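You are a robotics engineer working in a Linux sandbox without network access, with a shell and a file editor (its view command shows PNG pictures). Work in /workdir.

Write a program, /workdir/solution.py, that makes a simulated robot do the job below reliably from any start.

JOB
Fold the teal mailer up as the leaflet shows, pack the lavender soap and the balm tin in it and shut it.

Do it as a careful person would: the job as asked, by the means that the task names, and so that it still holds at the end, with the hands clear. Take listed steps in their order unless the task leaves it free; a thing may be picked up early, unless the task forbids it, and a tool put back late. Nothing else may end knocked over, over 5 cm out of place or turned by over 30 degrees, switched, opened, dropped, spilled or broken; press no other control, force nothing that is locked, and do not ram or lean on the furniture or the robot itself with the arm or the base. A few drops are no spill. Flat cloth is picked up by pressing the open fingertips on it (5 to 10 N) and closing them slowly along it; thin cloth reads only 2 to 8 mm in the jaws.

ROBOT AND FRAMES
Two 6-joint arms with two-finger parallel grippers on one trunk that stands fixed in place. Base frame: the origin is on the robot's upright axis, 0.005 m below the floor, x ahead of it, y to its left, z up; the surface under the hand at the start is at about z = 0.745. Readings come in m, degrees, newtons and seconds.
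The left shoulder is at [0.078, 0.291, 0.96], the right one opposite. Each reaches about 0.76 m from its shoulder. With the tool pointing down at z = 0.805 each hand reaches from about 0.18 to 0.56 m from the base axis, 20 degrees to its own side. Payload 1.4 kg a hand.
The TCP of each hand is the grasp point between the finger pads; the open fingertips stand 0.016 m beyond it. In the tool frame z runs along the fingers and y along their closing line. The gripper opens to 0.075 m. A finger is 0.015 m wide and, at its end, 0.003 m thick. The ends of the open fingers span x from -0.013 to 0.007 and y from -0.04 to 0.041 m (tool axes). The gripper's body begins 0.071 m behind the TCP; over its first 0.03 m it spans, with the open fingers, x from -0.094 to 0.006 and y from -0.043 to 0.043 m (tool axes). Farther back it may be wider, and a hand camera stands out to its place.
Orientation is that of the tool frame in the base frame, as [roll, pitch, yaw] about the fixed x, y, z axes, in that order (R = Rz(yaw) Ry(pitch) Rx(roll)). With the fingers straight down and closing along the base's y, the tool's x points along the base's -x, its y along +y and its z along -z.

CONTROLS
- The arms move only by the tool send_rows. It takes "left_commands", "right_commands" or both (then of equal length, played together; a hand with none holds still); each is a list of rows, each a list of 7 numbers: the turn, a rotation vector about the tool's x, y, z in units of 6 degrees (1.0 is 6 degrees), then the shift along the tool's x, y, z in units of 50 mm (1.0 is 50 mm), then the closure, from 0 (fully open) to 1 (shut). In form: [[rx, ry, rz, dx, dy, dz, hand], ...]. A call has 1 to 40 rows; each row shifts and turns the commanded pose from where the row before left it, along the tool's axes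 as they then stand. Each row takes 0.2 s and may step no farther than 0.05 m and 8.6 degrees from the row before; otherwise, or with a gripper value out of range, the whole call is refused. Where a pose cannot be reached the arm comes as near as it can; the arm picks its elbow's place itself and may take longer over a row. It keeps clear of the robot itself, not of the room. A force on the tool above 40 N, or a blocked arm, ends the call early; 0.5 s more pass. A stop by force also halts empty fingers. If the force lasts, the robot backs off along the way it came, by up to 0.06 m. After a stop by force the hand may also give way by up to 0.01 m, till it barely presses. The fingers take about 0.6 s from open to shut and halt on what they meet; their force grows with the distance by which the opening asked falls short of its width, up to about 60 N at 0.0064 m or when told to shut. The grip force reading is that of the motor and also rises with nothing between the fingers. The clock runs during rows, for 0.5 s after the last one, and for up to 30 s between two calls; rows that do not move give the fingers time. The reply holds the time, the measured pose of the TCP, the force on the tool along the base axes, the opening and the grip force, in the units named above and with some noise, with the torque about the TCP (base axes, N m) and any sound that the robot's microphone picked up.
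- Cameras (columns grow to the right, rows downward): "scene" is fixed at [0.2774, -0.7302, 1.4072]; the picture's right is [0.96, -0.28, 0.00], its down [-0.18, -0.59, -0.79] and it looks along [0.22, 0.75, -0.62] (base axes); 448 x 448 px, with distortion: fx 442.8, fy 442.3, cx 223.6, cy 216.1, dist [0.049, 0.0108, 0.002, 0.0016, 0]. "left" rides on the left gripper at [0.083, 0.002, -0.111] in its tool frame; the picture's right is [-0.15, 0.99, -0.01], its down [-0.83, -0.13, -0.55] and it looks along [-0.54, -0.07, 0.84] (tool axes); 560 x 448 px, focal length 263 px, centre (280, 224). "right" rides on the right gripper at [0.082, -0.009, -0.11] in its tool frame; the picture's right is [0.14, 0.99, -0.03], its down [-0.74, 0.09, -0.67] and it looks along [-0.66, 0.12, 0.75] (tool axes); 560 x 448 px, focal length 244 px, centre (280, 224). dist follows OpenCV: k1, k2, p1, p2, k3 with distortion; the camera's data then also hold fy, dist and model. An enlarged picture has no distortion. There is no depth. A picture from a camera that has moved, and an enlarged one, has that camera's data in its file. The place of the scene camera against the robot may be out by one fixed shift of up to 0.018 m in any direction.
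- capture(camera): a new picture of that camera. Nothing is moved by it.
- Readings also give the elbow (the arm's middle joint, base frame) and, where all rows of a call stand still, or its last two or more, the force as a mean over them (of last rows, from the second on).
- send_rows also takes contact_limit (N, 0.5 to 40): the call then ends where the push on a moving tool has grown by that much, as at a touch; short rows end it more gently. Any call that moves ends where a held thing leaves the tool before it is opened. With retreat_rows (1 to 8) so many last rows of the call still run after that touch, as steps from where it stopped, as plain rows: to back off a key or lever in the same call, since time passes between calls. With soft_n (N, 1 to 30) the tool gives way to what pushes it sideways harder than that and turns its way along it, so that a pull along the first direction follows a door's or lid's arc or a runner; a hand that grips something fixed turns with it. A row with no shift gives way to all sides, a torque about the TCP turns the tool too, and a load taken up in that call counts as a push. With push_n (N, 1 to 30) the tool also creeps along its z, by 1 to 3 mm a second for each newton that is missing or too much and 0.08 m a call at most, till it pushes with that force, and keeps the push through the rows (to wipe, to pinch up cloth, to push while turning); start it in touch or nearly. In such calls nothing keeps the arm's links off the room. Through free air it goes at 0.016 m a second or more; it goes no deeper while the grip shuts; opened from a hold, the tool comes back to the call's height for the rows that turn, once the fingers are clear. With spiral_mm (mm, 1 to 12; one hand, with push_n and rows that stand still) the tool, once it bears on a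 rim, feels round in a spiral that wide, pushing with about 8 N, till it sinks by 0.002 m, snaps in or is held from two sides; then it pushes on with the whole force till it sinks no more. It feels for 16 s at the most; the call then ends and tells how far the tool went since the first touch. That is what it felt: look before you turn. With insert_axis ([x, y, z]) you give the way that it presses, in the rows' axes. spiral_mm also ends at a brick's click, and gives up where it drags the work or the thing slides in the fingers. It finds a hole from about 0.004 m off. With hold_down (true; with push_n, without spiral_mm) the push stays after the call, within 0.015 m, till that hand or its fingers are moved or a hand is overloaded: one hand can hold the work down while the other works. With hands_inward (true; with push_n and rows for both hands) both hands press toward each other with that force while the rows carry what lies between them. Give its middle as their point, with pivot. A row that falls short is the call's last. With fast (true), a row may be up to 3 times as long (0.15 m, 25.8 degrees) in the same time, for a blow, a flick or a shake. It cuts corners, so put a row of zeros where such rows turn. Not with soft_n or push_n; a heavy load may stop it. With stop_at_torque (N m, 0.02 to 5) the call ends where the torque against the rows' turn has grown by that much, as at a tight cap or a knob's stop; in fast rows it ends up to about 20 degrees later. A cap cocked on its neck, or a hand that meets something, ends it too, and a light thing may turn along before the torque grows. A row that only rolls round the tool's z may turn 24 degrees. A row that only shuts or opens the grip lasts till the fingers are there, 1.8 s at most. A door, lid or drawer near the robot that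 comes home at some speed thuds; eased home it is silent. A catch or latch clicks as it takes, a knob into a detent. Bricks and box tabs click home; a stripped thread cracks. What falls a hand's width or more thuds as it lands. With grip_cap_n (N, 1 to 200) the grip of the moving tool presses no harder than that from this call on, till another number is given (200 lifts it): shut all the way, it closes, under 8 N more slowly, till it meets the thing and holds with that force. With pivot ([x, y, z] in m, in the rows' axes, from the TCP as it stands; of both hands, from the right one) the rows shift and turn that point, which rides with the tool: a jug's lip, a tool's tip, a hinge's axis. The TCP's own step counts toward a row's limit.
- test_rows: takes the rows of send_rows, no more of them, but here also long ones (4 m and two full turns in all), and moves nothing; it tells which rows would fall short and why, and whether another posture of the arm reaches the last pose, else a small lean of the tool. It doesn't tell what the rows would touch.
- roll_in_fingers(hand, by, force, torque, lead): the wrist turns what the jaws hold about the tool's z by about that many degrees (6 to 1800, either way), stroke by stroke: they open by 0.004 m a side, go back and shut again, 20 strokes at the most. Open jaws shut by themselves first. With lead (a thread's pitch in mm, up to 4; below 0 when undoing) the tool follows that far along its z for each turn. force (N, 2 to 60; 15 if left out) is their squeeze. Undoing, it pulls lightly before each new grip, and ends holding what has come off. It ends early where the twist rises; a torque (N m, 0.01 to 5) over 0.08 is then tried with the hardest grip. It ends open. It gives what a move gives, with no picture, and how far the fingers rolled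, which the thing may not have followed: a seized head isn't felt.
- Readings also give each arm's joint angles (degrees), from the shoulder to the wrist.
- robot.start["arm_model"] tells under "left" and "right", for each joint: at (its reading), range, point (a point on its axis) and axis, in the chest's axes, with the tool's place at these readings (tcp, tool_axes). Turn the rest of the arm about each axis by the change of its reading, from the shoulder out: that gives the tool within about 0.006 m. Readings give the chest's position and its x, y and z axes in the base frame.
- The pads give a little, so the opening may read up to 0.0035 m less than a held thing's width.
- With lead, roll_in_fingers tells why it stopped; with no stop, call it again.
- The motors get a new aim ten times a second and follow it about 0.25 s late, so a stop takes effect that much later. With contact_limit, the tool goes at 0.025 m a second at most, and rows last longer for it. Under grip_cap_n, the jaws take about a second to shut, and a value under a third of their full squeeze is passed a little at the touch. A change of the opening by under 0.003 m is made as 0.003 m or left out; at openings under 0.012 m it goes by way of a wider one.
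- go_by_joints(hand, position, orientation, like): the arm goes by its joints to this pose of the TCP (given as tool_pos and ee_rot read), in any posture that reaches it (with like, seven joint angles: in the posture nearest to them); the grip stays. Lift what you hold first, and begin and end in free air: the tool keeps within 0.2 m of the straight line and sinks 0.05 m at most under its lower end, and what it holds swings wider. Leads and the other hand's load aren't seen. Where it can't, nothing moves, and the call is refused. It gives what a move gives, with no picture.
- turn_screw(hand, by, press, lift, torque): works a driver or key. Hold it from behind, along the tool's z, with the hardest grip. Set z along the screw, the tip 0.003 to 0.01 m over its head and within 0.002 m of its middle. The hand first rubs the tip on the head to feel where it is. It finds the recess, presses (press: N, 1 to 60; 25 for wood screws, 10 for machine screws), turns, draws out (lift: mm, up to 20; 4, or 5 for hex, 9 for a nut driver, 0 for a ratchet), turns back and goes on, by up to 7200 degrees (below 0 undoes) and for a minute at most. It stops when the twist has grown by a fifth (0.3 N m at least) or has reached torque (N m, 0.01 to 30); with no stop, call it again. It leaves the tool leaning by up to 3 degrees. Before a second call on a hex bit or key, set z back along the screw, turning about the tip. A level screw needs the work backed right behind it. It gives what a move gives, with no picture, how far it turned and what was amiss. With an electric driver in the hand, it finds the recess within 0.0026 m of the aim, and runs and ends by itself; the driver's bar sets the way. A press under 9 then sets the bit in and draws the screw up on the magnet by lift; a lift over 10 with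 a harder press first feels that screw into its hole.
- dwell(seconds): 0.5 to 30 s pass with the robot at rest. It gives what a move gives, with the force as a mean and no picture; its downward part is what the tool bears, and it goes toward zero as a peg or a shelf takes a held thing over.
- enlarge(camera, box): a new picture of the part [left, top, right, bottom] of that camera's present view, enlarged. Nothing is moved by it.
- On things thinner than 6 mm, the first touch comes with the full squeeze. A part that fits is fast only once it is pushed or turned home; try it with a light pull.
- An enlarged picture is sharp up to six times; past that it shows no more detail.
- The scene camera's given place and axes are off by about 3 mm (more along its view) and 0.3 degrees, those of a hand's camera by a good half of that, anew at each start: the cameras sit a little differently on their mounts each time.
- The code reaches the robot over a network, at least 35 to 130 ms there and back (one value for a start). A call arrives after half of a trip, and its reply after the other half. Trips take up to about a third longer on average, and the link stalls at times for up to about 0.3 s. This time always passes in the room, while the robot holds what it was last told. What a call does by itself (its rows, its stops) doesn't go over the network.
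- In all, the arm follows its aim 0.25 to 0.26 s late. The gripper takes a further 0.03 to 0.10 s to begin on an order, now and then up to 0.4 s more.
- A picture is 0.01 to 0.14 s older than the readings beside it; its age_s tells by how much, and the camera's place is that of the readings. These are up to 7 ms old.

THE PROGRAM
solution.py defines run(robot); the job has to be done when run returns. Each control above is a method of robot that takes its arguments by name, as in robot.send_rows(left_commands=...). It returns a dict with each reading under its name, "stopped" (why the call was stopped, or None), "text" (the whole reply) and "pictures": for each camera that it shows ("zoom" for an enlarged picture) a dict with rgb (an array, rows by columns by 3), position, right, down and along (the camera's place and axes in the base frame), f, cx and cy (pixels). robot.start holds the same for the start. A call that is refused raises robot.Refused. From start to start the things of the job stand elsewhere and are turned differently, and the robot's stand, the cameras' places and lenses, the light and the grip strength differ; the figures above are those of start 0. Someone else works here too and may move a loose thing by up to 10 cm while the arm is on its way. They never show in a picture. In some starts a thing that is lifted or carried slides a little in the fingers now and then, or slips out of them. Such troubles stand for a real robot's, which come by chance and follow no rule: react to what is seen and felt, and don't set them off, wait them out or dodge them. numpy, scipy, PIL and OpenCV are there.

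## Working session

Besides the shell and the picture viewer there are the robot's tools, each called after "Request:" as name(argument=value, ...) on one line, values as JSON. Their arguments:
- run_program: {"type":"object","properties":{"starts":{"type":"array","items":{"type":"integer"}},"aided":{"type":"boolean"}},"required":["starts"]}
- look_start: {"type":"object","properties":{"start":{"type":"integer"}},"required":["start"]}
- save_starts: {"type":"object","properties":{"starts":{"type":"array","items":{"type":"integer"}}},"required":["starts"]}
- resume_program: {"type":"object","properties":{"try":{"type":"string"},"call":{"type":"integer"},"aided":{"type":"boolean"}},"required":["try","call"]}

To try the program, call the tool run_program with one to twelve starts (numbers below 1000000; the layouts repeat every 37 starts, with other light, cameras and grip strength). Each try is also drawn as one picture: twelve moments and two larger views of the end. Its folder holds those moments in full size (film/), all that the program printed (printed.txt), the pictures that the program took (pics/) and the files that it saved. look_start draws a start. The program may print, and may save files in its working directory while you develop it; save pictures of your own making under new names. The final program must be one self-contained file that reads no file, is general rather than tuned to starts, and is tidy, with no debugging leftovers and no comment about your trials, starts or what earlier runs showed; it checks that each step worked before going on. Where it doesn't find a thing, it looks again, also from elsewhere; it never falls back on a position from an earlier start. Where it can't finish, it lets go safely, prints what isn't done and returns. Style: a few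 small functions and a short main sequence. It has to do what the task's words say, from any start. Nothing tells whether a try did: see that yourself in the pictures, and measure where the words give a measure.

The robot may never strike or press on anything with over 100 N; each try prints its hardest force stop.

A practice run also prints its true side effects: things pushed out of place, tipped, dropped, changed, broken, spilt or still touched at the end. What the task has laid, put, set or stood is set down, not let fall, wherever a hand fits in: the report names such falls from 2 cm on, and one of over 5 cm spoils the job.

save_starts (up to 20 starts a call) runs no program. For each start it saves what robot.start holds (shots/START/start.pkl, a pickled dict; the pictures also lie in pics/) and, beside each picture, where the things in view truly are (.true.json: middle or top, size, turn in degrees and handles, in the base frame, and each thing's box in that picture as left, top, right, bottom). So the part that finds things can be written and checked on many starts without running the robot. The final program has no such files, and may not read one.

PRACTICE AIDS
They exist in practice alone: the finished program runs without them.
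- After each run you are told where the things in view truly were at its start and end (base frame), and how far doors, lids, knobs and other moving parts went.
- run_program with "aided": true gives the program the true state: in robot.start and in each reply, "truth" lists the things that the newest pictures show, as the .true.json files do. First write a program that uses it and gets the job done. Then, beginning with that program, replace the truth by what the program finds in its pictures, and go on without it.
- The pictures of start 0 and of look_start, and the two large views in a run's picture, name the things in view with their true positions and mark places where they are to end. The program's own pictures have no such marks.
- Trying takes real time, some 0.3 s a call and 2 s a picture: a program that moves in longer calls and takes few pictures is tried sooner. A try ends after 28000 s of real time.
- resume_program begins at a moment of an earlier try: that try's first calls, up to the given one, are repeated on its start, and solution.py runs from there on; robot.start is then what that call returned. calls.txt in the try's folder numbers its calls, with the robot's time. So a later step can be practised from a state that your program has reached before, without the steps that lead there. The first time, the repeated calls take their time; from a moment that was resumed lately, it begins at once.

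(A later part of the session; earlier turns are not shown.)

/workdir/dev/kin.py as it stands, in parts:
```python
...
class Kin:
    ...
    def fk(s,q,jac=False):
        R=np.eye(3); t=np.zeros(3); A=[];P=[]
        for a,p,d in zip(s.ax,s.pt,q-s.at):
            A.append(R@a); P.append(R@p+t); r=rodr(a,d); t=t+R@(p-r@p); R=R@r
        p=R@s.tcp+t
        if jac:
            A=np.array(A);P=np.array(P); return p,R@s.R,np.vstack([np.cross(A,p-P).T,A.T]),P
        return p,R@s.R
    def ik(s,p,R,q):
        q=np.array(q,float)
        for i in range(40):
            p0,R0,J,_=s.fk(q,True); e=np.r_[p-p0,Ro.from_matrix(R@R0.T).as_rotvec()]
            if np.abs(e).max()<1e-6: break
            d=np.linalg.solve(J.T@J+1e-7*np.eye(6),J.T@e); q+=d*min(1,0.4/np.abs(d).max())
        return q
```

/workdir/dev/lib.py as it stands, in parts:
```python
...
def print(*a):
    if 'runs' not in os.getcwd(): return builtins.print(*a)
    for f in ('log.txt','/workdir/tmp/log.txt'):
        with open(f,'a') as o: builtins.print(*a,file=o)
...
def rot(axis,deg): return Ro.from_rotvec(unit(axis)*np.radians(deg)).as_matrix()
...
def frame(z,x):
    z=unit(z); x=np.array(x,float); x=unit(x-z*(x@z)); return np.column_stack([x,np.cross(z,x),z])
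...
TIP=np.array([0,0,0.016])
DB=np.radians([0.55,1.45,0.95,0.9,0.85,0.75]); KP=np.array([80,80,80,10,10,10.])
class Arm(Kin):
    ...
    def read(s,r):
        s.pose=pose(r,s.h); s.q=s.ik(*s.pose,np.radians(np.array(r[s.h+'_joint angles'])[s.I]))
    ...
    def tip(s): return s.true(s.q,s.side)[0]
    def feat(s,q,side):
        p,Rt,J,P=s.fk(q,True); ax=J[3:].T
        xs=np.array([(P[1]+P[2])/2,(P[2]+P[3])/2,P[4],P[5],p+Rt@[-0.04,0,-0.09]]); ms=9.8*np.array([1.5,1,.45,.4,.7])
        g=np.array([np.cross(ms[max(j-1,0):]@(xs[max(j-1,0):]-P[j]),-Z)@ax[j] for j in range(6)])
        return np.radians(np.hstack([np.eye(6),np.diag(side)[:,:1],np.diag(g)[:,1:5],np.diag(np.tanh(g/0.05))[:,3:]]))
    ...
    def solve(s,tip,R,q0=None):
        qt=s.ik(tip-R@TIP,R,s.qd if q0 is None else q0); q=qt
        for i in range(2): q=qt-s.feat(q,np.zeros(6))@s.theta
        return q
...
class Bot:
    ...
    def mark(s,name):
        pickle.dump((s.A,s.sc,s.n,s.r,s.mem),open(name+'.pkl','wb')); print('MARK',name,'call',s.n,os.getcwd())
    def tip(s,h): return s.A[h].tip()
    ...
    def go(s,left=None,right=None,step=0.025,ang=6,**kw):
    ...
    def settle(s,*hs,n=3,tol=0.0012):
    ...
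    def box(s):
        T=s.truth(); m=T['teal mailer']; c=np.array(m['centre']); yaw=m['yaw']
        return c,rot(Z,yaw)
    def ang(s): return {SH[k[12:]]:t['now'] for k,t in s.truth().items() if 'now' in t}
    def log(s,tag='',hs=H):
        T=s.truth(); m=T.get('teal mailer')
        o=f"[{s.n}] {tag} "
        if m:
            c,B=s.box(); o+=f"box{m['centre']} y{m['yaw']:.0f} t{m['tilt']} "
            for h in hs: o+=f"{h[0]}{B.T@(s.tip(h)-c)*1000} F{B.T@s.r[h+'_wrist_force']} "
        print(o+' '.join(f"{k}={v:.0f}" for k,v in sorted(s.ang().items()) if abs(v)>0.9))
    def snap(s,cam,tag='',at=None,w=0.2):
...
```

```bash
cd /workdir && cut -c1-220 tmp/log.txt | head -60
```

```text
[6] down box[0.441, -0.004, 0.748] y-132 t0 l[-38.7 -91.1   3.9] F[-0.2  0.2  2.9] 
[7] y-124 box[0.441, -0.004, 0.748] y-132 t0 l[-38.9 -90.9   4.1] F[ 0.5 -1.9  2.3] 
[8] y-122 box[0.441, -0.004, 0.748] y-132 t0 l[-39.3 -86.    4.4] F[ 0.5 -3.9  2.7] 
[9] y-121 box[0.441, -0.004, 0.748] y-132 t0 l[-39.3 -85.3   4.2] F[ 0.7 -3.7  1.1] 
[10] y-120 box[0.441, -0.004, 0.748] y-132 t0 l[-39.3 -84.9   4.3] F[ 0.1 -4.6  2.1] 
[11] y-120 box[0.441, -0.004, 0.748] y-132 t0 l[-39.3 -84.7   4.5] F[ 0.4 -5.5  1.7] 
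[13] a1 box[0.441, -0.004, 0.748] y-132 t0 l[-39.6 -84.7   4.9] F[ 0.1 -5.6 -0.4] 
[14] a2 box[0.441, -0.004, 0.748] y-132 t0 l[-39.6 -84.3   5.8] F[-0.8 -3.8 -1.5] 
[15] a4 box[0.441, -0.004, 0.748] y-132 t0 l[-39.2 -84.1   6.1] F[-0.9 -4.1 -1.1] 
[16] a6 box[0.441, -0.004, 0.748] y-132 t0 l[-39.5 -84.    7.2] F[-1.5 -4.  -2.4] 
[17] a10 box[0.441, -0.004, 0.748] y-132 t0 l[-39.4 -83.9  10.3] F[-1.  -4.8 -3.1] F=4
[18] a20 box[0.441, -0.004, 0.748] y-132 t0 l[-40.6 -64.3  31.8] F[-0.6  0.2 -1.5] 
[19] a30 box[0.441, -0.004, 0.748] y-132 t0 l[-41.6 -59.8  40.4] F[-0.3  0.5 -1. ] 
[24] down box[0.441, -0.004, 0.748] y-132 t0 l[-37.8 -92.7  11.3] F[ 1.3 -1.   3. ] 
[25] y-124 box[0.441, -0.004, 0.748] y-132 t0 l[-38.7 -92.5  11. ] F[ 0.2 -3.4  3.8] 
[26] y-122 box[0.441, -0.004, 0.748] y-132 t0 l[-39.2 -89.3  11.3] F[ 0.8 -2.4  2.2] 
[27] y-121 box[0.441, -0.004, 0.748] y-132 t0 l[-39.4 -87.5  11.8] F[ 0.9 -2.7  1.6] 
[28] y-120 box[0.441, -0.004, 0.748] y-132 t0 l[-38.6 -86.5  11.6] F[ 0.7 -6.1  3.2] 
[29] y-120 box[0.441, -0.004, 0.748] y-132 t0 l[-38.3 -86.1  11.7] F[ 0.  -7.4  3.8] 
[31] a1 box[0.441, -0.004, 0.748] y-132 t0 l[-38.4 -85.8  12.3] F[-0.6 -5.5  2.1] 
[32] a2 box[0.441, -0.004, 0.748] y-132 t0 l[-38.7 -85.7  13.2] F[ 0.1 -5.   0.4] 
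[33] a4 box[0.441, -0.004, 0.748] y-132 t0 l[-38.9 -85.7  13.5] F[-0.5 -3.  -1.2] 
[34] a6 box[0.441, -0.004, 0.748] y-132 t0 l[-38.6 -85.8  15.1] F[-0.2 -2.8 -2.7] F=2
[35] a10 box[0.441, -0.004, 0.748] y-132 t0 l[-39.2 -85.4  18.1] F[-0.9 -2.9 -2.8] F=5
[36] a20 box[0.441, -0.004, 0.748] y-132 t0 l[-40.5 -64.6  41.7] F[-0.1  0.  -0.3] 
[37] a30 box[0.441, -0.004, 0.748] y-132 t0 l[-41.3 -62.   50.8] F[-0.4 -0.3 -1.8] 
[42] down box[0.441, -0.003, 0.748] y-132 t0 l[-38.4 -98.1  20.2] F[ 0.9 -2.5  6.6] 
[43] y-124 box[0.441, -0.003, 0.748] y-132 t0 l[-38.7 -97.4  20. ] F[ 1.5 -7.  10.1] 
[44] y-122 box[0.441, -0.003, 0.748] y-132 t0 l[-38.7 -96.8  20. ] F[ 3.7 -8.9 11.3] 
[45] y-121 box[0.441, -0.003, 0.748] y-132 t0 l[-39.  -90.8  20.7] F[ 1.1 -4.7  4.3] 
[46] y-120 box[0.441, -0.003, 0.748] y-132 t0 l[-39.  -90.4  20.9] F[ 0.6 -7.4  6.8] 
[47] y-120 box[0.441, -0.003, 0.748] y-132 t0 l[-39.4 -90.1  21.2] F[ 0.1 -7.3  5.2] 
[49] a1 box[0.442, -0.003, 0.748] y-132 t0 l[-39.2 -90.3  22.4] F[-0.2 -5.4  1.8] 
[50] a2 box[0.442, -0.003, 0.748] y-132 t0 l[-39.2 -90.3  22.5] F[ 0.6 -5.6  1.7] 
[51] a4 box[0.442, -0.003, 0.748] y-132 t0 l[-39.3 -90.2  22.7] F[ 0.3 -5.1 -0.1] 
[52] a6 box[0.442, -0.003, 0.748] y-132 t0 l[-39.4 -90.3  23.5] F[-0.2 -3.8 -2. ] 
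[53] a10 box[0.442, -0.003, 0.748] y-132 t0 l[-41.1 -71.2  44.7] F[-0.3  0.4 -0.7] F=1
[54] a20 box[0.442, -0.003, 0.748] y-132 t0 l[-41.3 -70.8  54.9] F[ 0.7  0.7 -1.4] F=1
[55] a30 box[0.442, -0.003, 0.748] y-132 t0 l[-39.8 -67.1  62.6] F[-0.3  0.2 -2.2] F=1
MARK b call 57 /workdir/runs/012_start1
```

```bash
cd /workdir && cat > solution.py <<'EOF'
import sys; sys.path.insert(0,'/workdir/dev')
from lib import *
def run(robot):
    b=Bot(robot)
    for h,(t,m) in pickle.load(open('/workdir/tmp/cal1.pkl','rb')).items(): b.A[h].theta=t
    c,B=b.box(); P=lambda x,y,z: c+B@np.array([x,y,z])/1000
    RR=B@rot(Y,50)@frame(-Z,-Y)
    b.go(right=(P(30,40,120),RR,1)); b.go(right=(P(30,40,10),RR,1),step=0.012); b.go(right=(P(30,40,0),RR,1,-20*Z),step=0.003)
    for lean,f,g in ((5,6,1),(10,6,0),(5,8,1)):
        c,B=b.box()
        RL=B@rot(X,lean)@frame(-Z,-X); o=RL[:,1]*(0.0375 if g==0 else -0.003)*np.sign(RL[2,1])
        Q=lambda y,z,f=0,n=0:(P(-40,y,z)+o,RL,g,B@[0,f,-n])
        b.go(left=Q(-126,100)); b.go(left=Q(-126,12),step=0.012)
        b.go(left=Q(-126,-1.5),step=0.002); b.log('down',['left'])
        b.go(left=[Q(-124,-1.5,1,.5),Q(-122,-1.5,3,.5),Q(-120,-1.5,f,1)],step=0.001); b.log('in',['left'])
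        def arc(a,f):
            t=np.radians(a); return Q(-56.5-64*np.cos(t),64*np.sin(t),f*np.cos(t)+1.5*np.sin(t),f*np.sin(t)-1.5*np.cos(t))
        b.go(left=[arc(a,f) for a in (4,10,18,26,34,42)]); b.log('up',['left'])
        b.snap('scene','',P(0,-60,30),0.15); b.snap('left')
        b.go(left=[arc(42,0),Q(-140,50)]); b.log('off',['left'])
        if b.ang()['F']>6: break
    for i in range(3): b.r=robot.dwell(seconds=3); b.n+=1; b.log('dwell',[])
    b.mark('b')
EOF
```

```text
(no output)
```

Request:
run_program(starts=[1], aided=true)

```text
start 1: the program ran to its end; ended at 58 s after 30 calls; force stops 0; side effects: gift is still touched; picture: runs/013_start1/film.png
truly, at the start (base frame, m): teal mailer middle [0.441, -0.004, 0.748], turned -132.0 degrees; lavender soap middle [0.339, -0.403, 0.758], turned 98.0 degrees; teal mailer inside top [0.444, -0.007, 0.75], turned -132.0 degrees; balm tin middle [0.503, 0.25, 0.755], turned 106.0 degrees; teal mailer right inner wall middle [0.313, -0.147, 0.748], turned to 0.0 degrees (shut 90.0, open 0.0); teal mailer right wall top middle [0.336, -0.121, 0.748], turned to 0.0 degrees (shut 90.0, open 0.0); teal mailer right outer wall middle [0.36, -0.094, 0.748], turned to -0.0 degrees (shut 90.0, open 0.0); teal mailer right front ear middle [0.302, -0.027, 0.748], turned to -0.0 degrees (shut 90.0, open 0.0); teal mailer right back ear middle [0.433, -0.144, 0.748], turned to 0.0 degrees (shut 90.0, open 0.0); teal mailer front wall middle [0.375, 0.055, 0.748], turned to 0.0 degrees (shut 90.0, open 0.0); teal mailer back wall middle [0.507, -0.063, 0.748], turned to -0.0 degrees (shut 90.0, open 0.0); teal mailer right lid wing middle [0.505, -0.197, 0.748], turned to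 0.0 degrees (shut 90.0, open 0.0); teal mailer left front ear middle [0.449, 0.136, 0.748], turned to -0.0 degrees (shut 90.0, open 0.0); teal mailer lid middle [0.572, -0.122, 0.748], turned to -0.0 degrees (shut 90.0, open 0.0); teal mailer left outer wall middle [0.521, 0.086, 0.748], turned to -0.0 degrees (shut 90.0, open 0.0); teal mailer left back ear middle [0.579, 0.019, 0.748], turned to 0.0 degrees (shut 90.0, open 0.0)
truly, at the end (base frame, m): teal mailer middle [0.449, -0.007, 0.748], turned -135.0 degrees; lavender soap middle [0.339, -0.403, 0.758], turned 98.0 degrees; teal mailer inside top [0.452, -0.009, 0.75], turned -135.0 degrees; balm tin middle [0.503, 0.25, 0.755], turned 106.0 degrees; teal mailer back wall middle [0.512, -0.07, 0.748], turned to 0.0 degrees (shut 90.0, open 0.0); teal mailer right back ear middle [0.432, -0.146, 0.748], turned to 0.1 degrees (shut 90.0, open 0.0); teal mailer right outer wall middle [0.363, -0.092, 0.748], turned to 0.1 degrees (shut 90.0, open 0.0); teal mailer front wall middle [0.387, 0.056, 0.756], turned to 13.8 degrees (shut 90.0, open 0.0); teal mailer left front ear middle [0.466, 0.132, 0.755], turned to -0.0 degrees (shut 90.0, open 0.0); teal mailer right wall top middle [0.337, -0.117, 0.748], turned to -0.0 degrees (shut 90.0, open 0.0); teal mailer right front ear middle [0.31, -0.022, 0.755], turned to -0.0 degrees (shut 90.0, open 0.0); teal mailer lid middle [0.573, -0.132, 0.748], turned to -0.0 degrees (shut 90.0, open 0.0); teal mailer right lid wing middle [0.501, -0.203, 0.748], turned to 0.0 degrees (shut 90.0, open 0.0); teal mailer right inner wall middle [0.312, -0.142, 0.748], turned to -0.0 degrees (shut 90.0, open 0.0); teal mailer left back ear middle [0.589, 0.008, 0.748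], turned to 0.0 degrees (shut 90.0, open 0.0); teal mailer left outer wall middle [0.535, 0.079, 0.748], turned to 0.1 degrees (shut 90.0, open 0.0)
truly, parts that move: teal mailer right inner wall turns from 90 (shut) to 0 (open) degrees: 0 at the start, 0 to 0 on the way, -0 at the end; teal mailer right wall top turns from 90 (shut) to 0 (open) degrees: 0 at the start, 0 to 0 on the way, -0 at the end; teal mailer right outer wall turns from 90 (shut) to 0 (open) degrees: -0 at the start, -0 to 0.2 on the way, 0.1 at the end; teal mailer right front ear turns from 90 (shut) to 0 (open) degrees: -0 at the start, -0 to -0 on the way, -0 at the end; teal mailer right back ear turns from 90 (shut) to 0 (open) degrees: 0 at the start, 0 to 0.1 on the way, 0.1 at the end; teal mailer front wall turns from 90 (shut) to 0 (open) degrees: 0 at the start, 0 to 34.5 on the way, 13.8 at the end; teal mailer back wall turns from 90 (shut) to 0 (open) degrees: -0 at the start, -0 to 1.6 on the way, 0 at the end; teal mailer right lid wing turns from 90 (shut) to 0 (open) degrees: 0 at the start, 0 to 0 on the way, 0 at the end
```

```bash
cd /workdir && cut -c1-220 tmp/log.txt | head -60
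```

```text
[6] down box[0.441, -0.004, 0.748] y-132 t0 l[ -38.  -132.3   -2.6] F[ 0.5 -0.2  3.3] 
[7] in box[0.441, -0.004, 0.748] y-132 t0 l[ -38.9 -123.2   -1.5] F[-1.3 -8.   3.7] 
[8] up box[0.442, -0.004, 0.748] y-132 t0 l[-38.  -68.3  53.3] F[ 0.7 -0.7  0.1] 
[11] off box[0.442, -0.004, 0.748] y-132 t0 l[ -35.7 -139.4   49.3] F[0.5 0.8 0.4] 
[14] down box[0.442, -0.004, 0.748] y-132 t0 l[-36.3 -91.8   4.1] F[-1.1 -0.2  3.1] 
[15] in box[0.442, -0.004, 0.748] y-132 t0 l[-37.8 -83.7   5. ] F[-0.7 -7.   3. ] 
[16] up box[0.444, -0.004, 0.75] y-133 t2 l[-36.7 -78.8  31.7] F[-0.9 -5.6 -1.4] B=2 F=22
[19] off box[0.444, -0.004, 0.748] y-133 t0 l[ -32.6 -107.9   54.8] F[ 0.2  0.8 -0.4] F=6
[22] down box[0.444, -0.004, 0.748] y-133 t0 l[ -38.8 -132.6   -2.6] F[ 1.3 -0.   3. ] F=6
[23] in box[0.446, -0.005, 0.748] y-134 t0 l[ -39.  -123.1   -0.9] F[-0.3 -8.3  1.9] F=5
[24] up box[0.449, -0.007, 0.749] y-135 t1 l[ -40.8 -112.5   31.8] F[-1.6 -5.3 -1.6] F=34
[27] off box[0.449, -0.007, 0.748] y-135 t0 l[ -34.8 -152.    49.6] F[ 0.1  1.1 -0.5] F=14
[28] dwell box[0.449, -0.007, 0.748] y-135 t0 F=14
[29] dwell box[0.449, -0.007, 0.748] y-135 t0 F=14
[30] dwell box[0.449, -0.007, 0.748] y-135 t0 F=14
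MARK b call 30 /workdir/runs/013_start1
```

```bash
cd /workdir
cat > solution.py <<'EOF'
import sys; sys.path.insert(0,'/workdir/dev')
from lib import *
def run(robot):
    b=Bot(robot,'/workdir/runs/013_start1/b.pkl')
    c,B=b.box(); P=lambda x,y,z: c+B@np.array([x,y,z])/1000
    RL=B@rot(X,25)@frame(-Z,-X)
    Q=lambda y,z,l=25:(P(-50,y,z),B@rot(X,l)@frame(-Z,-X),1,0*Z)
    def arc(a,r=45): t=np.radians(a); return Q(-56.5-r*np.cos(t)-4*np.sin(t),r*np.sin(t)-4*np.cos(t),15)
    b.go(left=[Q(-135,15),Q(-132,5),Q(-105,5)],step=0.008); b.log('under',['left'])
    for A in (30,60,90,120,150,170):
        b.go(left=[arc(a) for a in range(max(A-80,20),A+1,10)],step=0.008); b.log(f'to {A}',['left'])
        if A==120: b.snap('scene','',P(0,-60,30),0.15)
        b.go(left=[arc(a) for a in range(A,max(A-90,10)-1,-10)]+([Q(-135,5)] if A<100 else []),step=0.008); b.log('back',['left'])
        if A==120:
            b.r=robot.dwell(seconds=20); b.n+=1; b.log('dwell',[])
            b.go(left=[arc(a) for a in range(max(A-80,20),A+1,10)],step=0.008); b.r=robot.dwell(seconds=15); b.n+=1;b.log(f'held {A}',['left'])
            b.go(left=[arc(a) for a in range(A,max(A-90,10)-1,-10)],step=0.008); b.log('back',['left'])
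    b.snap('scene','',P(0,-60,30),0.15); b.snap('left')
    for i in range(2): b.r=robot.dwell(seconds=20); b.n+=1; b.log('dwell',[])
    b.mark('b')
EOF
```

```text
(no output)
```

Request:
resume_program(try="013_start1", call=30, aided=true)

```text
start 1: the program ran to its end; ended at 177 s after 22 calls; force stops 0; side effects: gift is still touched; picture: runs/014_start1/film.png
truly, at the start (base frame, m): teal mailer middle [0.441, -0.004, 0.748], turned -132.0 degrees; lavender soap middle [0.339, -0.403, 0.758], turned 98.0 degrees; teal mailer inside top [0.444, -0.007, 0.75], turned -132.0 degrees; balm tin middle [0.503, 0.25, 0.755], turned 106.0 degrees; teal mailer right inner wall middle [0.313, -0.147, 0.748], turned to 0.0 degrees (shut 90.0, open 0.0); teal mailer right wall top middle [0.336, -0.121, 0.748], turned to 0.0 degrees (shut 90.0, open 0.0); teal mailer right outer wall middle [0.36, -0.094, 0.748], turned to -0.0 degrees (shut 90.0, open 0.0); teal mailer right front ear middle [0.302, -0.027, 0.748], turned to -0.0 degrees (shut 90.0, open 0.0); teal mailer right back ear middle [0.433, -0.144, 0.748], turned to 0.0 degrees (shut 90.0, open 0.0); teal mailer front wall middle [0.375, 0.055, 0.748], turned to 0.0 degrees (shut 90.0, open 0.0); teal mailer back wall middle [0.507, -0.063, 0.748], turned to -0.0 degrees (shut 90.0, open 0.0); teal mailer right lid wing middle [0.505, -0.197, 0.748], turned to 0.0 degrees (shut 90.0, open 0.0); teal mailer left front ear middle [0.449, 0.136, 0.748], turned to -0.0 degrees (shut 90.0, open 0.0); teal mailer lid middle [0.572, -0.122, 0.748], turned to -0.0 degrees (shut 90.0, open 0.0); teal mailer left outer wall middle [0.521, 0.086, 0.748], turned to -0.0 degrees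 (shut 90.0, open 0.0); teal mailer left back ear middle [0.579, 0.019, 0.748], turned to 0.0 degrees (shut 90.0, open 0.0)
truly, at the end (base frame, m): teal mailer middle [0.453, -0.008, 0.748], turned -137.0 degrees; lavender soap middle [0.339, -0.403, 0.758], turned 98.0 degrees; teal mailer inside top [0.456, -0.011, 0.75], turned -137.0 degrees; balm tin middle [0.503, 0.25, 0.755], turned 106.0 degrees; teal mailer front wall middle [0.393, 0.057, 0.756], turned to 13.8 degrees (shut 90.0, open 0.0); teal mailer back wall middle [0.514, -0.073, 0.748], turned to 0.0 degrees (shut 90.0, open 0.0); teal mailer left front ear middle [0.474, 0.131, 0.756], turned to -0.0 degrees (shut 90.0, open 0.0); teal mailer right back ear middle [0.432, -0.147, 0.748], turned to 0.1 degrees (shut 90.0, open 0.0); teal mailer right outer wall middle [0.364, -0.09, 0.748], turned to 0.0 degrees (shut 90.0, open 0.0); teal mailer right wall top middle [0.338, -0.115, 0.748], turned to -0.0 degrees (shut 90.0, open 0.0); teal mailer left outer wall middle [0.542, 0.075, 0.748], turned to 0.0 degrees (shut 90.0, open 0.0); teal mailer right front ear middle [0.313, -0.019, 0.756], turned to -0.0 degrees (shut 90.0, open 0.0); teal mailer lid middle [0.573, -0.137, 0.748], turned to -0.0 degrees (shut 90.0, open 0.0); teal mailer left wall top middle [0.568, 0.099, 0.748], turned to -0.1 degrees (shut 90.0, open 0.0); teal mailer right lid wing middle [0.499, -0.206, 0.748], turned to 0.0 degrees (shut 90.0, open 0.0); teal mailer right inner wall middle [0.312, -0.139, 0.748], turned to -0.0 degrees (shut 90.0, open 0.0)
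truly, parts that move: teal mailer right inner wall turns from 90 (shut) to 0 (open) degrees: 0 at the start, 0 to 0 on the way, -0 at the end; teal mailer right wall top turns from 90 (shut) to 0 (open) degrees: 0 at the start, 0 to 0 on the way, -0 at the end; teal mailer right outer wall turns from 90 (shut) to 0 (open) degrees: -0 at the start, -0 to 0.2 on the way, 0 at the end; teal mailer right front ear turns from 90 (shut) to 0 (open) degrees: -0 at the start, -0 to -0 on the way, -0 at the end; teal mailer right back ear turns from 90 (shut) to 0 (open) degrees: 0 at the start, 0 to 0.1 on the way, 0.1 at the end; teal mailer front wall turns from 90 (shut) to 0 (open) degrees: 0 at the start, 0 to 34.5 on the way, 13.8 at the end; teal mailer back wall turns from 90 (shut) to 0 (open) degrees: -0 at the start, -0 to 1.6 on the way, 0 at the end; teal mailer right lid wing turns from 90 (shut) to 0 (open) degrees: 0 at the start, 0 to 0 on the way, 0 at the end
```

```bash
cd /workdir && cut -c1-220 tmp/log.txt | head -60
```

```text
[31] under box[0.449, -0.007, 0.748] y-135 t0 l[ -51.5 -122.2   -1.6] F[ 0.4 -4.5  3.9] F=9
[32] to 30 box[0.449, -0.007, 0.748] y-135 t0 l[ -52.3 -120.8    9.8] F[-0.5 -2.9 -1.9] F=18
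[33] back box[0.449, -0.007, 0.748] y-135 t0 l[ -46.4 -142.2    1.2] F[ 1.2  1.1 -0.9] F=11
[34] to 60 box[0.45, -0.007, 0.748] y-136 t0 l[ -49.6 -119.4   21.8] F[-1.3 -5.3 -1.2] F=25
[35] back box[0.45, -0.007, 0.748] y-136 t0 l[ -43.  -144.4    2. ] F[ 0.9  1.8 -0.5] F=11
[36] to 90 box[0.452, -0.008, 0.748] y-137 t0 l[ -50.3 -116.3   26. ] F[-0.5 -7.7 -0.2] F=27
[37] back box[0.452, -0.008, 0.748] y-137 t0 l[ -39.4 -145.2    1.5] F[ 0.2  1.7 -0.9] F=11
[38] to 120 box[0.453, -0.008, 0.748] y-137 t0 l[-49.7 -44.   39.6] F[ 0.  -2.9  0.9] F=15
[40] back box[0.453, -0.008, 0.748] y-137 t0 l[ -41.  -107.7   13.9] F[-0.1 -0.1  2.1] F=14
[41] dwell box[0.453, -0.008, 0.748] y-137 t0 F=14
[43] held 120 box[0.453, -0.008, 0.748] y-137 t0 l[-47.1 -45.8  38.1] F[-0.1 -2.5  0.1] F=14
[44] back box[0.453, -0.008, 0.748] y-137 t0 l[ -40.9 -107.9   14.9] F[0.8 0.5 1.8] F=14
[45] to 150 box[0.453, -0.008, 0.748] y-137 t0 l[-49.2 -27.8  22.9] F[-0.5 -2.4  0.4] F=14
[46] back box[0.453, -0.008, 0.748] y-137 t0 l[-41.6 -91.9  33. ] F[ 0.5  0.8 -1.1] F=14
[47] to 170 box[0.453, -0.008, 0.748] y-137 t0 l[-48.9 -23.9   9.2] F[-0.2 -2.6 -0.6] F=14
[48] back box[0.453, -0.008, 0.748] y-137 t0 l[-42.2 -76.2  40. ] F[ 0.9  2.6 -0.9] F=14
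[51] dwell box[0.453, -0.008, 0.748] y-137 t0 F=14
[52] dwell box[0.453, -0.008, 0.748] y-137 t0 F=14
MARK b call 52 /workdir/runs/014_start1
```

```bash
cd /workdir && cat > solution.py <<'EOF'
import sys; sys.path.insert(0,'/workdir/dev')
from lib import *
def run(robot):
    b=Bot(robot,'/workdir/runs/013_start1/b.pkl')
    c,B=b.box(); P=lambda x,y,z: c+B@np.array([x,y,z])/1000
    Q=lambda y,z,l=25,F=(0,0):(P(-50,y,z),B@rot(X,l)@frame(-Z,-X),1,B@[0,*F])
    def arc(a,f=0):
        t=np.radians(a); r=np.interp(a,[14,70],[62,50]); d=np.interp(a,[14,40,70],[14,12,4.5])
        return Q(-56.5-r*np.cos(t)-d*np.sin(t),r*np.sin(t)-d*np.cos(t),25,(f*np.sin(t),f*np.cos(t)))
    b.go(left=[Q(-140,15),Q(-138,4),Q(-124,3)],step=0.005); b.log('under',['left']); cur=14
    for A in (45,70,90,120,150,170):
        b.go(left=[arc(a,1.5) for a in np.linspace(cur,A,8)],step=0.008); b.log(f'to {A}',['left'])
        if A==120: b.snap('scene','',P(0,-60,30),0.15)
        cur=max(A-75,14)
        b.go(left=[arc(a) for a in np.linspace(A,cur,8)],step=0.008); b.log('back',['left'])
        if A==120:
            b.r=robot.dwell(seconds=20); b.n+=1; b.log('dwell',[])
            b.go(left=[arc(a,1.5) for a in np.linspace(cur,A,8)],step=0.008); b.r=robot.dwell(seconds=15); b.n+=1;b.log(f'held {A}',['left'])
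            b.go(left=[arc(a) for a in np.linspace(A,cur,8)],step=0.008); b.log('back',['left'])
    b.snap('scene','',P(0,-60,30),0.15); b.snap('left')
    for i in range(2): b.r=robot.dwell(seconds=20); b.n+=1; b.log('dwell',[])
    b.mark('b')
EOF
```

```text
(no output)
```

Request:
resume_program(try="013_start1", call=30, aided=true)

```text
start 1: the program ran to its end; ended at 189 s after 22 calls; force stops 0; side effects: gift is still touched; picture: runs/015_start1/film.png
truly, at the start (base frame, m): teal mailer middle [0.441, -0.004, 0.748], turned -132.0 degrees; lavender soap middle [0.339, -0.403, 0.758], turned 98.0 degrees; teal mailer inside top [0.444, -0.007, 0.75], turned -132.0 degrees; balm tin middle [0.503, 0.25, 0.755], turned 106.0 degrees; teal mailer right inner wall middle [0.313, -0.147, 0.748], turned to 0.0 degrees (shut 90.0, open 0.0); teal mailer right wall top middle [0.336, -0.121, 0.748], turned to 0.0 degrees (shut 90.0, open 0.0); teal mailer right outer wall middle [0.36, -0.094, 0.748], turned to -0.0 degrees (shut 90.0, open 0.0); teal mailer right front ear middle [0.302, -0.027, 0.748], turned to -0.0 degrees (shut 90.0, open 0.0); teal mailer right back ear middle [0.433, -0.144, 0.748], turned to 0.0 degrees (shut 90.0, open 0.0); teal mailer front wall middle [0.375, 0.055, 0.748], turned to 0.0 degrees (shut 90.0, open 0.0); teal mailer back wall middle [0.507, -0.063, 0.748], turned to -0.0 degrees (shut 90.0, open 0.0); teal mailer right lid wing middle [0.505, -0.197, 0.748], turned to 0.0 degrees (shut 90.0, open 0.0); teal mailer left front ear middle [0.449, 0.136, 0.748], turned to -0.0 degrees (shut 90.0, open 0.0); teal mailer lid middle [0.572, -0.122, 0.748], turned to -0.0 degrees (shut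 90.0, open 0.0); teal mailer left outer wall middle [0.521, 0.086, 0.748], turned to -0.0 degrees (shut 90.0, open 0.0); teal mailer left back ear middle [0.579, 0.019, 0.748], turned to 0.0 degrees (shut 90.0, open 0.0)
truly, at the end (base frame, m): teal mailer middle [0.453, -0.007, 0.748], turned -137.0 degrees; lavender soap middle [0.339, -0.403, 0.758], turned 98.0 degrees; teal mailer inside top [0.456, -0.01, 0.75], turned -137.0 degrees; balm tin middle [0.503, 0.25, 0.755], turned 106.0 degrees; teal mailer back wall middle [0.514, -0.072, 0.748], turned to 0.0 degrees (shut 90.0, open 0.0); teal mailer front wall middle [0.393, 0.058, 0.752], turned to 7.8 degrees (shut 90.0, open 0.0); teal mailer right back ear middle [0.432, -0.146, 0.748], turned to 0.1 degrees (shut 90.0, open 0.0); teal mailer right outer wall middle [0.365, -0.09, 0.748], turned to 0.0 degrees (shut 90.0, open 0.0); teal mailer left front ear middle [0.474, 0.132, 0.752], turned to -0.0 degrees (shut 90.0, open 0.0); teal mailer left outer wall middle [0.542, 0.075, 0.748], turned to 0.0 degrees (shut 90.0, open 0.0); teal mailer right wall top middle [0.338, -0.114, 0.748], turned to -0.0 degrees (shut 90.0, open 0.0); teal mailer lid middle [0.573, -0.136, 0.748], turned to -0.0 degrees (shut 90.0, open 0.0); teal mailer right front ear middle [0.313, -0.018, 0.752], turned to -0.0 degrees (shut 90.0, open 0.0); teal mailer left wall top middle [0.568, 0.1, 0.748], turned to -0.1 degrees (shut 90.0, open 0.0); teal mailer right lid wing middle [0.5, -0.205, 0.748], turned to 0.0 degrees (shut 90.0, open 0.0); teal mailer right inner wall middle [0.313, -0.138, 0.748], turned to -0.0 degrees (shut 90.0, open 0.0)
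truly, parts that move: teal mailer right inner wall turns from 90 (shut) to 0 (open) degrees: 0 at the start, 0 to 0 on the way, -0 at the end; teal mailer right wall top turns from 90 (shut) to 0 (open) degrees: 0 at the start, 0 to 0 on the way, -0 at the end; teal mailer right outer wall turns from 90 (shut) to 0 (open) degrees: -0 at the start, -0 to 0.1 on the way, 0 at the end; teal mailer right front ear turns from 90 (shut) to 0 (open) degrees: -0 at the start, -0 to -0 on the way, -0 at the end; teal mailer right back ear turns from 90 (shut) to 0 (open) degrees: 0 at the start, 0 to 0.1 on the way, 0.1 at the end; teal mailer front wall turns from 90 (shut) to 0 (open) degrees: 0 at the start, 0 to 35.6 on the way, 7.8 at the end; teal mailer back wall turns from 90 (shut) to 0 (open) degrees: -0 at the start, -0 to 0.1 on the way, 0 at the end; teal mailer right lid wing turns from 90 (shut) to 0 (open) degrees: 0 at the start, 0 to 0 on the way, 0 at the end
```

```bash
cd /workdir && cut -c1-220 tmp/log.txt | head -60
```

```text
[31] under box[0.449, -0.007, 0.748] y-135 t0 l[ -50.6 -128.2   -0.5] F[-0.1 -0.8  0.9] F=14
[32] to 45 box[0.449, -0.007, 0.748] y-135 t0 l[ -53.1 -114.    23.6] F[-0.9 -2.2 -3.8] F=29
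[33] back box[0.449, -0.007, 0.748] y-135 t0 l[ -46.3 -126.2   -2. ] F[ 2.6 -4.   9. ] F=14
[34] to 70 box[0.452, -0.008, 0.748] y-137 t0 l[ -48.6 -111.5   28.2] F[-1.2 -6.6 -1.1] F=36
[35] back box[0.453, -0.008, 0.748] y-137 t0 l[ -39.4 -123.4    1.2] F[0.3 0.7 2.2] 
[36] to 90 box[0.453, -0.007, 0.748] y-137 t0 l[-47.7 -58.4  53.9] F[-0.4 -2.1  1.1] F=8
[37] back box[0.453, -0.007, 0.748] y-137 t0 l[ -38.6 -124.9   -0.4] F[1.1 0.3 2.7] 
[38] to 120 box[0.453, -0.007, 0.748] y-137 t0 l[-46.7 -35.8  45.7] F[-0.  -2.8  1. ] F=8
[40] back box[0.453, -0.007, 0.748] y-137 t0 l[ -40.6 -112.2   29.5] F[-0.3  1.4  0.4] F=8
[41] dwell box[0.453, -0.007, 0.748] y-137 t0 F=8
[43] held 120 box[0.453, -0.007, 0.748] y-137 t0 l[-47.5 -37.6  45.3] F[-0.1 -2.3  0.1] F=8
[44] back box[0.453, -0.007, 0.748] y-137 t0 l[ -41.8 -112.3   28.3] F[ 1.   1.4 -1.2] F=8
[45] to 150 box[0.453, -0.007, 0.748] y-137 t0 l[-48.4 -20.8  25. ] F[-0.2 -2.7  0.4] F=8
[46] back box[0.453, -0.007, 0.748] y-137 t0 l[-42.8 -82.   44.1] F[ 0.4  0.9 -0.3] F=8
[47] to 170 box[0.453, -0.007, 0.748] y-137 t0 l[-47.7 -24.1   2.4] F[-0.4 -2.2 -0.6] F=8
[48] back box[0.453, -0.007, 0.748] y-137 t0 l[-43.3 -61.9  48.2] F[0.  1.8 0.1] F=8
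[51] dwell box[0.453, -0.007, 0.748] y-137 t0 F=8
[52] dwell box[0.453, -0.007, 0.748] y-137 t0 F=8
MARK b call 52 /workdir/runs/015_start1
```

```bash
cd /workdir && cat > solution.py <<'EOF'
import sys; sys.path.insert(0,'/workdir/dev')
from lib import *
def run(robot):
    b=Bot(robot,'/workdir/runs/013_start1/b.pkl')
    c,B=b.box(); P=lambda x,y,z: c+B@np.array([x,y,z])/1000
    b.go(right=[(P(30,35,15),None,1,0*Z),(P(30,22,15),),(P(30,22,0),),(None,None,1,-25*Z)],step=0.005)
    Q=lambda y,z,l=25,F=(0,0):(P(-30,y,z),B@rot(X,l)@frame(-Z,-X),1,B@[0,*F])
    def arc(a,f=0):
        t=np.radians(a); r=np.interp(a,[14,70],[62,50]); d=np.interp(a,[14,40,70],[14,12,4.5])
        return Q(-56.5-r*np.cos(t)-d*np.sin(t),r*np.sin(t)-d*np.cos(t),25,(f*np.sin(t),f*np.cos(t)))
    b.go(left=[Q(-140,15),Q(-138,4),Q(-124,3)],step=0.005); b.log('under',['left']); cur=14
    for A in (45,70,90,120,120.1,150,170):
        b.go(left=[arc(a,3.5) for a in np.linspace(cur,A,8)],step=0.008); b.log(f'to {A}',['left'])
        b.settle('left',n=2);  b.log(f'to {A}',['left'])
        if A==120.1:  b.r=robot.dwell(seconds=15); b.n+=1
        cur=max(A-70,A/3+8)
        b.go(left=[arc(a) for a in np.linspace(A,cur,8)],step=0.008); b.log('back',['left'])
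        if A==120:
            b.r=robot.dwell(seconds=20); b.n+=1; b.log('dwell',[])
    b.snap('scene','',P(0,-60,30),0.15); b.snap('left')
    for i in range(2): b.r=robot.dwell(seconds=20); b.n+=1; b.log('dwell',[])
    b.mark('b')
EOF
```

```text
(no output)
```

Request:
resume_program(try="013_start1", call=30, aided=true)

```text
start 1: the program ran to its end; ended at 199 s after 36 calls; force stops 0; side effects: gift is still touched; picture: runs/016_start1/film.png
truly, at the start (base frame, m): teal mailer middle [0.441, -0.004, 0.748], turned -132.0 degrees; lavender soap middle [0.339, -0.403, 0.758], turned 98.0 degrees; teal mailer inside top [0.444, -0.007, 0.75], turned -132.0 degrees; balm tin middle [0.503, 0.25, 0.755], turned 106.0 degrees; teal mailer right inner wall middle [0.313, -0.147, 0.748], turned to 0.0 degrees (shut 90.0, open 0.0); teal mailer right wall top middle [0.336, -0.121, 0.748], turned to 0.0 degrees (shut 90.0, open 0.0); teal mailer right outer wall middle [0.36, -0.094, 0.748], turned to -0.0 degrees (shut 90.0, open 0.0); teal mailer right front ear middle [0.302, -0.027, 0.748], turned to -0.0 degrees (shut 90.0, open 0.0); teal mailer right back ear middle [0.433, -0.144, 0.748], turned to 0.0 degrees (shut 90.0, open 0.0); teal mailer front wall middle [0.375, 0.055, 0.748], turned to 0.0 degrees (shut 90.0, open 0.0); teal mailer back wall middle [0.507, -0.063, 0.748], turned to -0.0 degrees (shut 90.0, open 0.0); teal mailer right lid wing middle [0.505, -0.197, 0.748], turned to 0.0 degrees (shut 90.0, open 0.0); teal mailer left front ear middle [0.449, 0.136, 0.748], turned to -0.0 degrees (shut 90.0, open 0.0); teal mailer lid middle [0.572, -0.122, 0.748], turned to -0.0 degrees (shut 90.0, open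 0.0); teal mailer left outer wall middle [0.521, 0.086, 0.748], turned to -0.0 degrees (shut 90.0, open 0.0); teal mailer left back ear middle [0.579, 0.019, 0.748], turned to 0.0 degrees (shut 90.0, open 0.0)
truly, at the end (base frame, m): teal mailer middle [0.463, -0.018, 0.748], turned -141.0 degrees; teal mailer inside top [0.465, -0.021, 0.75], turned -141.0 degrees; balm tin middle [0.503, 0.25, 0.755], turned 106.0 degrees; teal mailer front wall middle [0.408, 0.05, 0.76], turned to 21.8 degrees (shut 90.0, open 0.0); teal mailer right outer wall middle [0.368, -0.094, 0.748], turned to 0.4 degrees (shut 90.0, open 0.0); teal mailer back wall middle [0.519, -0.087, 0.748], turned to -0.0 degrees (shut 90.0, open 0.0); teal mailer right back ear middle [0.432, -0.155, 0.748], turned to 0.1 degrees (shut 90.0, open 0.0); teal mailer left front ear middle [0.495, 0.118, 0.76], turned to -0.0 degrees (shut 90.0, open 0.0); teal mailer right wall top middle [0.34, -0.116, 0.749], turned to -0.0 degrees (shut 90.0, open 0.0); teal mailer right front ear middle [0.323, -0.02, 0.76], turned to -0.0 degrees (shut 90.0, open 0.0); teal mailer left outer wall middle [0.557, 0.058, 0.748], turned to 0.0 degrees (shut 90.0, open 0.0); teal mailer right inner wall middle [0.313, -0.138, 0.749], turned to -0.0 degrees (shut 90.0, open 0.0); teal mailer lid middle [0.573, -0.155, 0.748], turned to -0.0 degrees (shut 90.0, open 0.0); teal mailer right lid wing middle [0.495, -0.219, 0.748], turned to 0.0 degrees (shut 90.0, open 0.0); teal mailer left back ear middle [0.603, -0.017, 0.748], turned to 0.0 degrees (shut 90.0, open 0.0); teal mailer left wall top middle [0.585, 0.081, 0.748], turned to -0.0 degrees (shut 90.0, open 0.0)
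truly, parts that move: teal mailer right inner wall turns from 90 (shut) to 0 (open) degrees: 0 at the start, 0 to 0 on the way, -0 at the end; teal mailer right wall top turns from 90 (shut) to 0 (open) degrees: 0 at the start, 0 to 0 on the way, -0 at the end; teal mailer right outer wall turns from 90 (shut) to 0 (open) degrees: -0 at the start, -0 to 0.5 on the way, 0.4 at the end; teal mailer right front ear turns from 90 (shut) to 0 (open) degrees: -0 at the start, -0 to -0 on the way, -0 at the end; teal mailer right back ear turns from 90 (shut) to 0 (open) degrees: 0 at the start, 0 to 0.1 on the way, 0.1 at the end; teal mailer front wall turns from 90 (shut) to 0 (open) degrees: 0 at the start, 0 to 49.8 on the way, 21.8 at the end; teal mailer back wall turns from 90 (shut) to 0 (open) degrees: -0 at the start, -0 to 2.1 on the way, -0 at the end; teal mailer right lid wing turns from 90 (shut) to 0 (open) degrees: 0 at the start, 0 to 0 on the way, 0 at the end
```

```bash
cd /workdir && cut -c1-220 tmp/log.txt | head -60
```

```text
[32] under box[0.449, -0.006, 0.748] y-135 t0 l[ -27.4 -143.4   -1.6] F[ 3.  -9.5 12.4] F=14
[33] to 45 box[0.453, -0.008, 0.749] y-137 t1 l[ -31.7 -110.6   31.4] F[-1.  -2.8 -2.7] B=1 F=33
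[35] to 45 box[0.453, -0.008, 0.749] y-137 t1 l[ -30.6 -110.2   30.4] F[-2.8 -4.9 -1.1] B=1 F=34
[36] back box[0.453, -0.008, 0.748] y-137 t0 l[ -16.7 -125.4    5.7] F[1.3 0.4 1.3] F=15
[37] to 70 box[0.466, -0.015, 0.75] y-144 t2 l[ -18.8 -106.9   39.9] F[-1.2 -5.7 -0.2] B=2 F=41
[39] to 70 box[0.465, -0.017, 0.75] y-143 t2 l[-19.4 -98.3  46.9] F[-3.6 -1.1 -0.5] B=2 F=50
[40] back box[0.463, -0.018, 0.748] y-141 t0 l[  -3.2 -136.6   11.9] F[0.6 0.3 1.7] F=22
[41] to 90 box[0.463, -0.018, 0.748] y-141 t0 l[-24.4 -57.4  65.6] F[-0.1 -1.3  0.7] F=22
[43] to 90 box[0.463, -0.018, 0.748] y-141 t0 l[-18.8 -80.   51.4] F[-0.3  2.3 -0.7] F=22
[44] back box[0.463, -0.018, 0.748] y-141 t0 l[ -10.3 -134.6   19.8] F[ 0.5 -0.2  0.5] F=22
[45] to 120 box[0.463, -0.018, 0.748] y-141 t0 l[-21.5 -43.7  48.3] F[ 0.6 -2.8  0.7] F=22
[47] to 120 box[0.463, -0.018, 0.748] y-141 t0 l[-20.2 -56.8  43.1] F[-0.6  1.4 -1.5] F=22
[48] back box[0.463, -0.018, 0.748] y-141 t0 l[ -13.3 -121.1   34.4] F[ 0.4  1.5 -0.7] F=22
[49] dwell box[0.463, -0.018, 0.748] y-141 t0 F=22
[50] to 120.1 box[0.463, -0.018, 0.748] y-141 t0 l[-21.5 -44.   48.2] F[ 0.1 -1.2 -0.6] F=22
[52] to 120.1 box[0.463, -0.018, 0.748] y-141 t0 l[-19.4 -55.4  44.1] F[-0.7  0.9 -0.5] F=22
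[54] back box[0.463, -0.018, 0.748] y-141 t0 l[ -13.4 -121.9   34.3] F[-0.2  1.5 -1. ] F=22
[55] to 150 box[0.463, -0.018, 0.748] y-141 t0 l[-22.7 -34.8  21.6] F[ 0.7 -1.3  0.8] F=22
[57] to 150 box[0.463, -0.018, 0.748] y-141 t0 l[-23.7 -37.9  24.2] F[-1.   3.  -0.7] F=22
[58] back box[0.463, -0.018, 0.748] y-141 t0 l[-16.4 -91.1  46.7] F[-0.4  1.6 -0.3] F=22
[59] to 170 box[0.463, -0.018, 0.748] y-141 t0 l[-22.3 -36.9   1.5] F[ 0.5 -1.8  0.8] F=22
[61] to 170 box[0.463, -0.018, 0.748] y-141 t0 l[-24.  -33.2   5.9] F[-0.7  0.3 -0.3] F=22
[62] back box[0.463, -0.018, 0.748] y-141 t0 l[-17.7 -73.1  49.2] F[-0.8  1.8 -0.6] F=22
[65] dwell box[0.463, -0.018, 0.748] y-141 t0 F=22
[66] dwell box[0.463, -0.018, 0.748] y-141 t0 F=22
MARK b call 66 /workdir/runs/016_start1
```

```bash
cd /workdir
python3 - <<'EOF'
s=open('dev/lib.py').read()
s=s.replace("    def feat(s,q,side):","""    def wrench(s):
        qc=s.ik(*s.cmd,s.q); p,R,J,P=s.fk(s.q,True); ax=J[3:].T; J=np.vstack([np.cross(ax,p+R@TIP-P).T,ax.T])
        return np.linalg.solve(J.T,KP*(qc-s.q-DB*s.side))
    def feat(s,q,side):""")
open('dev/lib.py','w').write(s)
EOF
cat > solution.py <<'EOF'
import sys; sys.path.insert(0,'/workdir/dev')
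from lib import *
def run(robot):
    b=Bot(robot,'/workdir/runs/016_start1/b.pkl')
    c,B=b.box(); P=lambda x,y,z: c+B@np.array([x,y,z])/1000
    b.go(left=[(P(-30,-90,140),None,1,0*Z),([0.3,0.35,0.95],frame(-Z,-X))],right=[(P(30,22,120),None,1,0*Z)])
    def G(a,r=35,g=1,d=0):
        W=rot(X,90-a); return (P(45,-56.5,0)+B@W@[0,d/1000,r/1000],B@W@rot(Y,20)@frame(-Z,X),g)
    b.go(right=[G(60,110,0.55),G(30,85,0.55,-5)]); b.go(right=G(30,35,0.55,-5),step=0.008); b.log('in',['right'])
    b.snap('scene','',P(0,-60,30),0.15)
    b.go(right=G(30,35,1,-3),grip_cap_n=30); b.log('grip',['right']); cur=30
    for A in (60,90,120,150):
        b.go(right=[G(a) for a in np.linspace(cur,A,8)]); b.log(f'to {A}',['right']); w=b.A['right'].wrench()
        print('   torque',round(float((w[3:]+np.cross(b.tip('right')-P(0,-56.5,0),w[:3]))@B[:,0]),3),B.T@w[:3],b.r['right_finger_gap'],b.r['right_joint angles'])
        b.snap('scene','',P(0,-60,30),0.15)
        cur=max(30,A*0.52)
        b.go(right=[G(a) for a in np.linspace(A,cur,8)]); b.go(right=G(cur,35,0.3)); b.log('back',['right']); b.go(right=G(cur,35,1))
    b.go(right=G(cur,35,0.3))
    for i in range(2): b.r=robot.dwell(seconds=20); b.n+=1; b.log('dwell',[])
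    b.mark('b')
EOF
```

```text
(no output)
```

Request:
resume_program(try="016_start1", call=66, aided=true)

```text
start 1: the program ran to its end; ended at 304 s after 28 calls; force stops 0; side effects: none; picture: runs/017_start1/film.png
truly, at the start (base frame, m): teal mailer middle [0.441, -0.004, 0.748], turned -132.0 degrees; lavender soap middle [0.339, -0.403, 0.758], turned 98.0 degrees; teal mailer inside top [0.444, -0.007, 0.75], turned -132.0 degrees; balm tin middle [0.503, 0.25, 0.755], turned 106.0 degrees; teal mailer right inner wall middle [0.313, -0.147, 0.748], turned to 0.0 degrees (shut 90.0, open 0.0); teal mailer right wall top middle [0.336, -0.121, 0.748], turned to 0.0 degrees (shut 90.0, open 0.0); teal mailer right outer wall middle [0.36, -0.094, 0.748], turned to -0.0 degrees (shut 90.0, open 0.0); teal mailer right front ear middle [0.302, -0.027, 0.748], turned to -0.0 degrees (shut 90.0, open 0.0); teal mailer right back ear middle [0.433, -0.144, 0.748], turned to 0.0 degrees (shut 90.0, open 0.0); teal mailer front wall middle [0.375, 0.055, 0.748], turned to 0.0 degrees (shut 90.0, open 0.0); teal mailer back wall middle [0.507, -0.063, 0.748], turned to -0.0 degrees (shut 90.0, open 0.0); teal mailer right lid wing middle [0.505, -0.197, 0.748], turned to 0.0 degrees (shut 90.0, open 0.0); teal mailer left front ear middle [0.449, 0.136, 0.748], turned to -0.0 degrees (shut 90.0, open 0.0); teal mailer lid middle [0.572, -0.122, 0.748], turned to -0.0 degrees (shut 90.0, open 0.0); teal mailer left outer wall middle [0.521, 0.086, 0.748], turned to -0.0 degrees (shut 90.0, open 0.0); teal mailer left back ear middle [0.579, 0.019, 0.748], turned to 0.0 degrees (shut 90.0, open 0.0)
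truly, at the end (base frame, m): teal mailer middle [0.456, -0.023, 0.748], turned -142.0 degrees; lavender soap middle [0.339, -0.403, 0.758], turned 98.0 degrees; teal mailer inside top [0.458, -0.026, 0.75], turned -142.0 degrees; balm tin middle [0.503, 0.25, 0.755], turned 106.0 degrees; teal mailer front wall middle [0.416, 0.028, 0.779], turned to 76.4 degrees (shut 90.0, open 0.0); teal mailer right front ear middle [0.329, -0.039, 0.778], turned to -1.2 degrees (shut 90.0, open 0.0); teal mailer right outer wall middle [0.36, -0.097, 0.748], turned to 0.6 degrees (shut 90.0, open 0.0); teal mailer right wall top middle [0.332, -0.119, 0.749], turned to 0.0 degrees (shut 90.0, open 0.0); teal mailer left front ear middle [0.503, 0.096, 0.778], turned to -1.2 degrees (shut 90.0, open 0.0); teal mailer right inner wall middle [0.304, -0.14, 0.749], turned to -0.0 degrees (shut 90.0, open 0.0); teal mailer back wall middle [0.51, -0.093, 0.748], turned to -0.0 degrees (shut 90.0, open 0.0); teal mailer right back ear middle [0.423, -0.159, 0.748], turned to 0.7 degrees (shut 90.0, open 0.0); teal mailer left outer wall middle [0.551, 0.052, 0.748], turned to 0.0 degrees (shut 90.0, open 0.0); teal mailer left wall top middle [0.58, 0.074, 0.748], turned to -0.0 degrees (shut 90.0, open 0.0); teal mailer left back ear middle [0.596, -0.024, 0.748], turned to 0.1 degrees (shut 90.0, open 0.0); teal mailer lid middle [0.564, -0.162, 0.748], turned to 0.2 degrees (shut 90.0, open 0.0)
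truly, parts that move: teal mailer right inner wall turns from 90 (shut) to 0 (open) degrees: 0 at the start, 0 to 0 on the way, -0 at the end; teal mailer right wall top turns from 90 (shut) to 0 (open) degrees: 0 at the start, 0 to 0 on the way, 0 at the end; teal mailer right outer wall turns from 90 (shut) to 0 (open) degrees: -0 at the start, -0 to 0.7 on the way, 0.6 at the end; teal mailer right front ear turns from 90 (shut) to 0 (open) degrees: -0 at the start, -6.2 to -0 on the way, -1.2 at the end; teal mailer right back ear turns from 90 (shut) to 0 (open) degrees: 0 at the start, 0 to 0.7 on the way, 0.7 at the end; teal mailer front wall turns from 90 (shut) to 0 (open) degrees: 0 at the start, 0 to 140.8 on the way, 76.4 at the end; teal mailer back wall turns from 90 (shut) to 0 (open) degrees: -0 at the start, -0 to 7 on the way, -0 at the end; teal mailer right lid wing turns from 90 (shut) to 0 (open) degrees: 0 at the start, 0 to 0.6 on the way, 0.6 at the end
```

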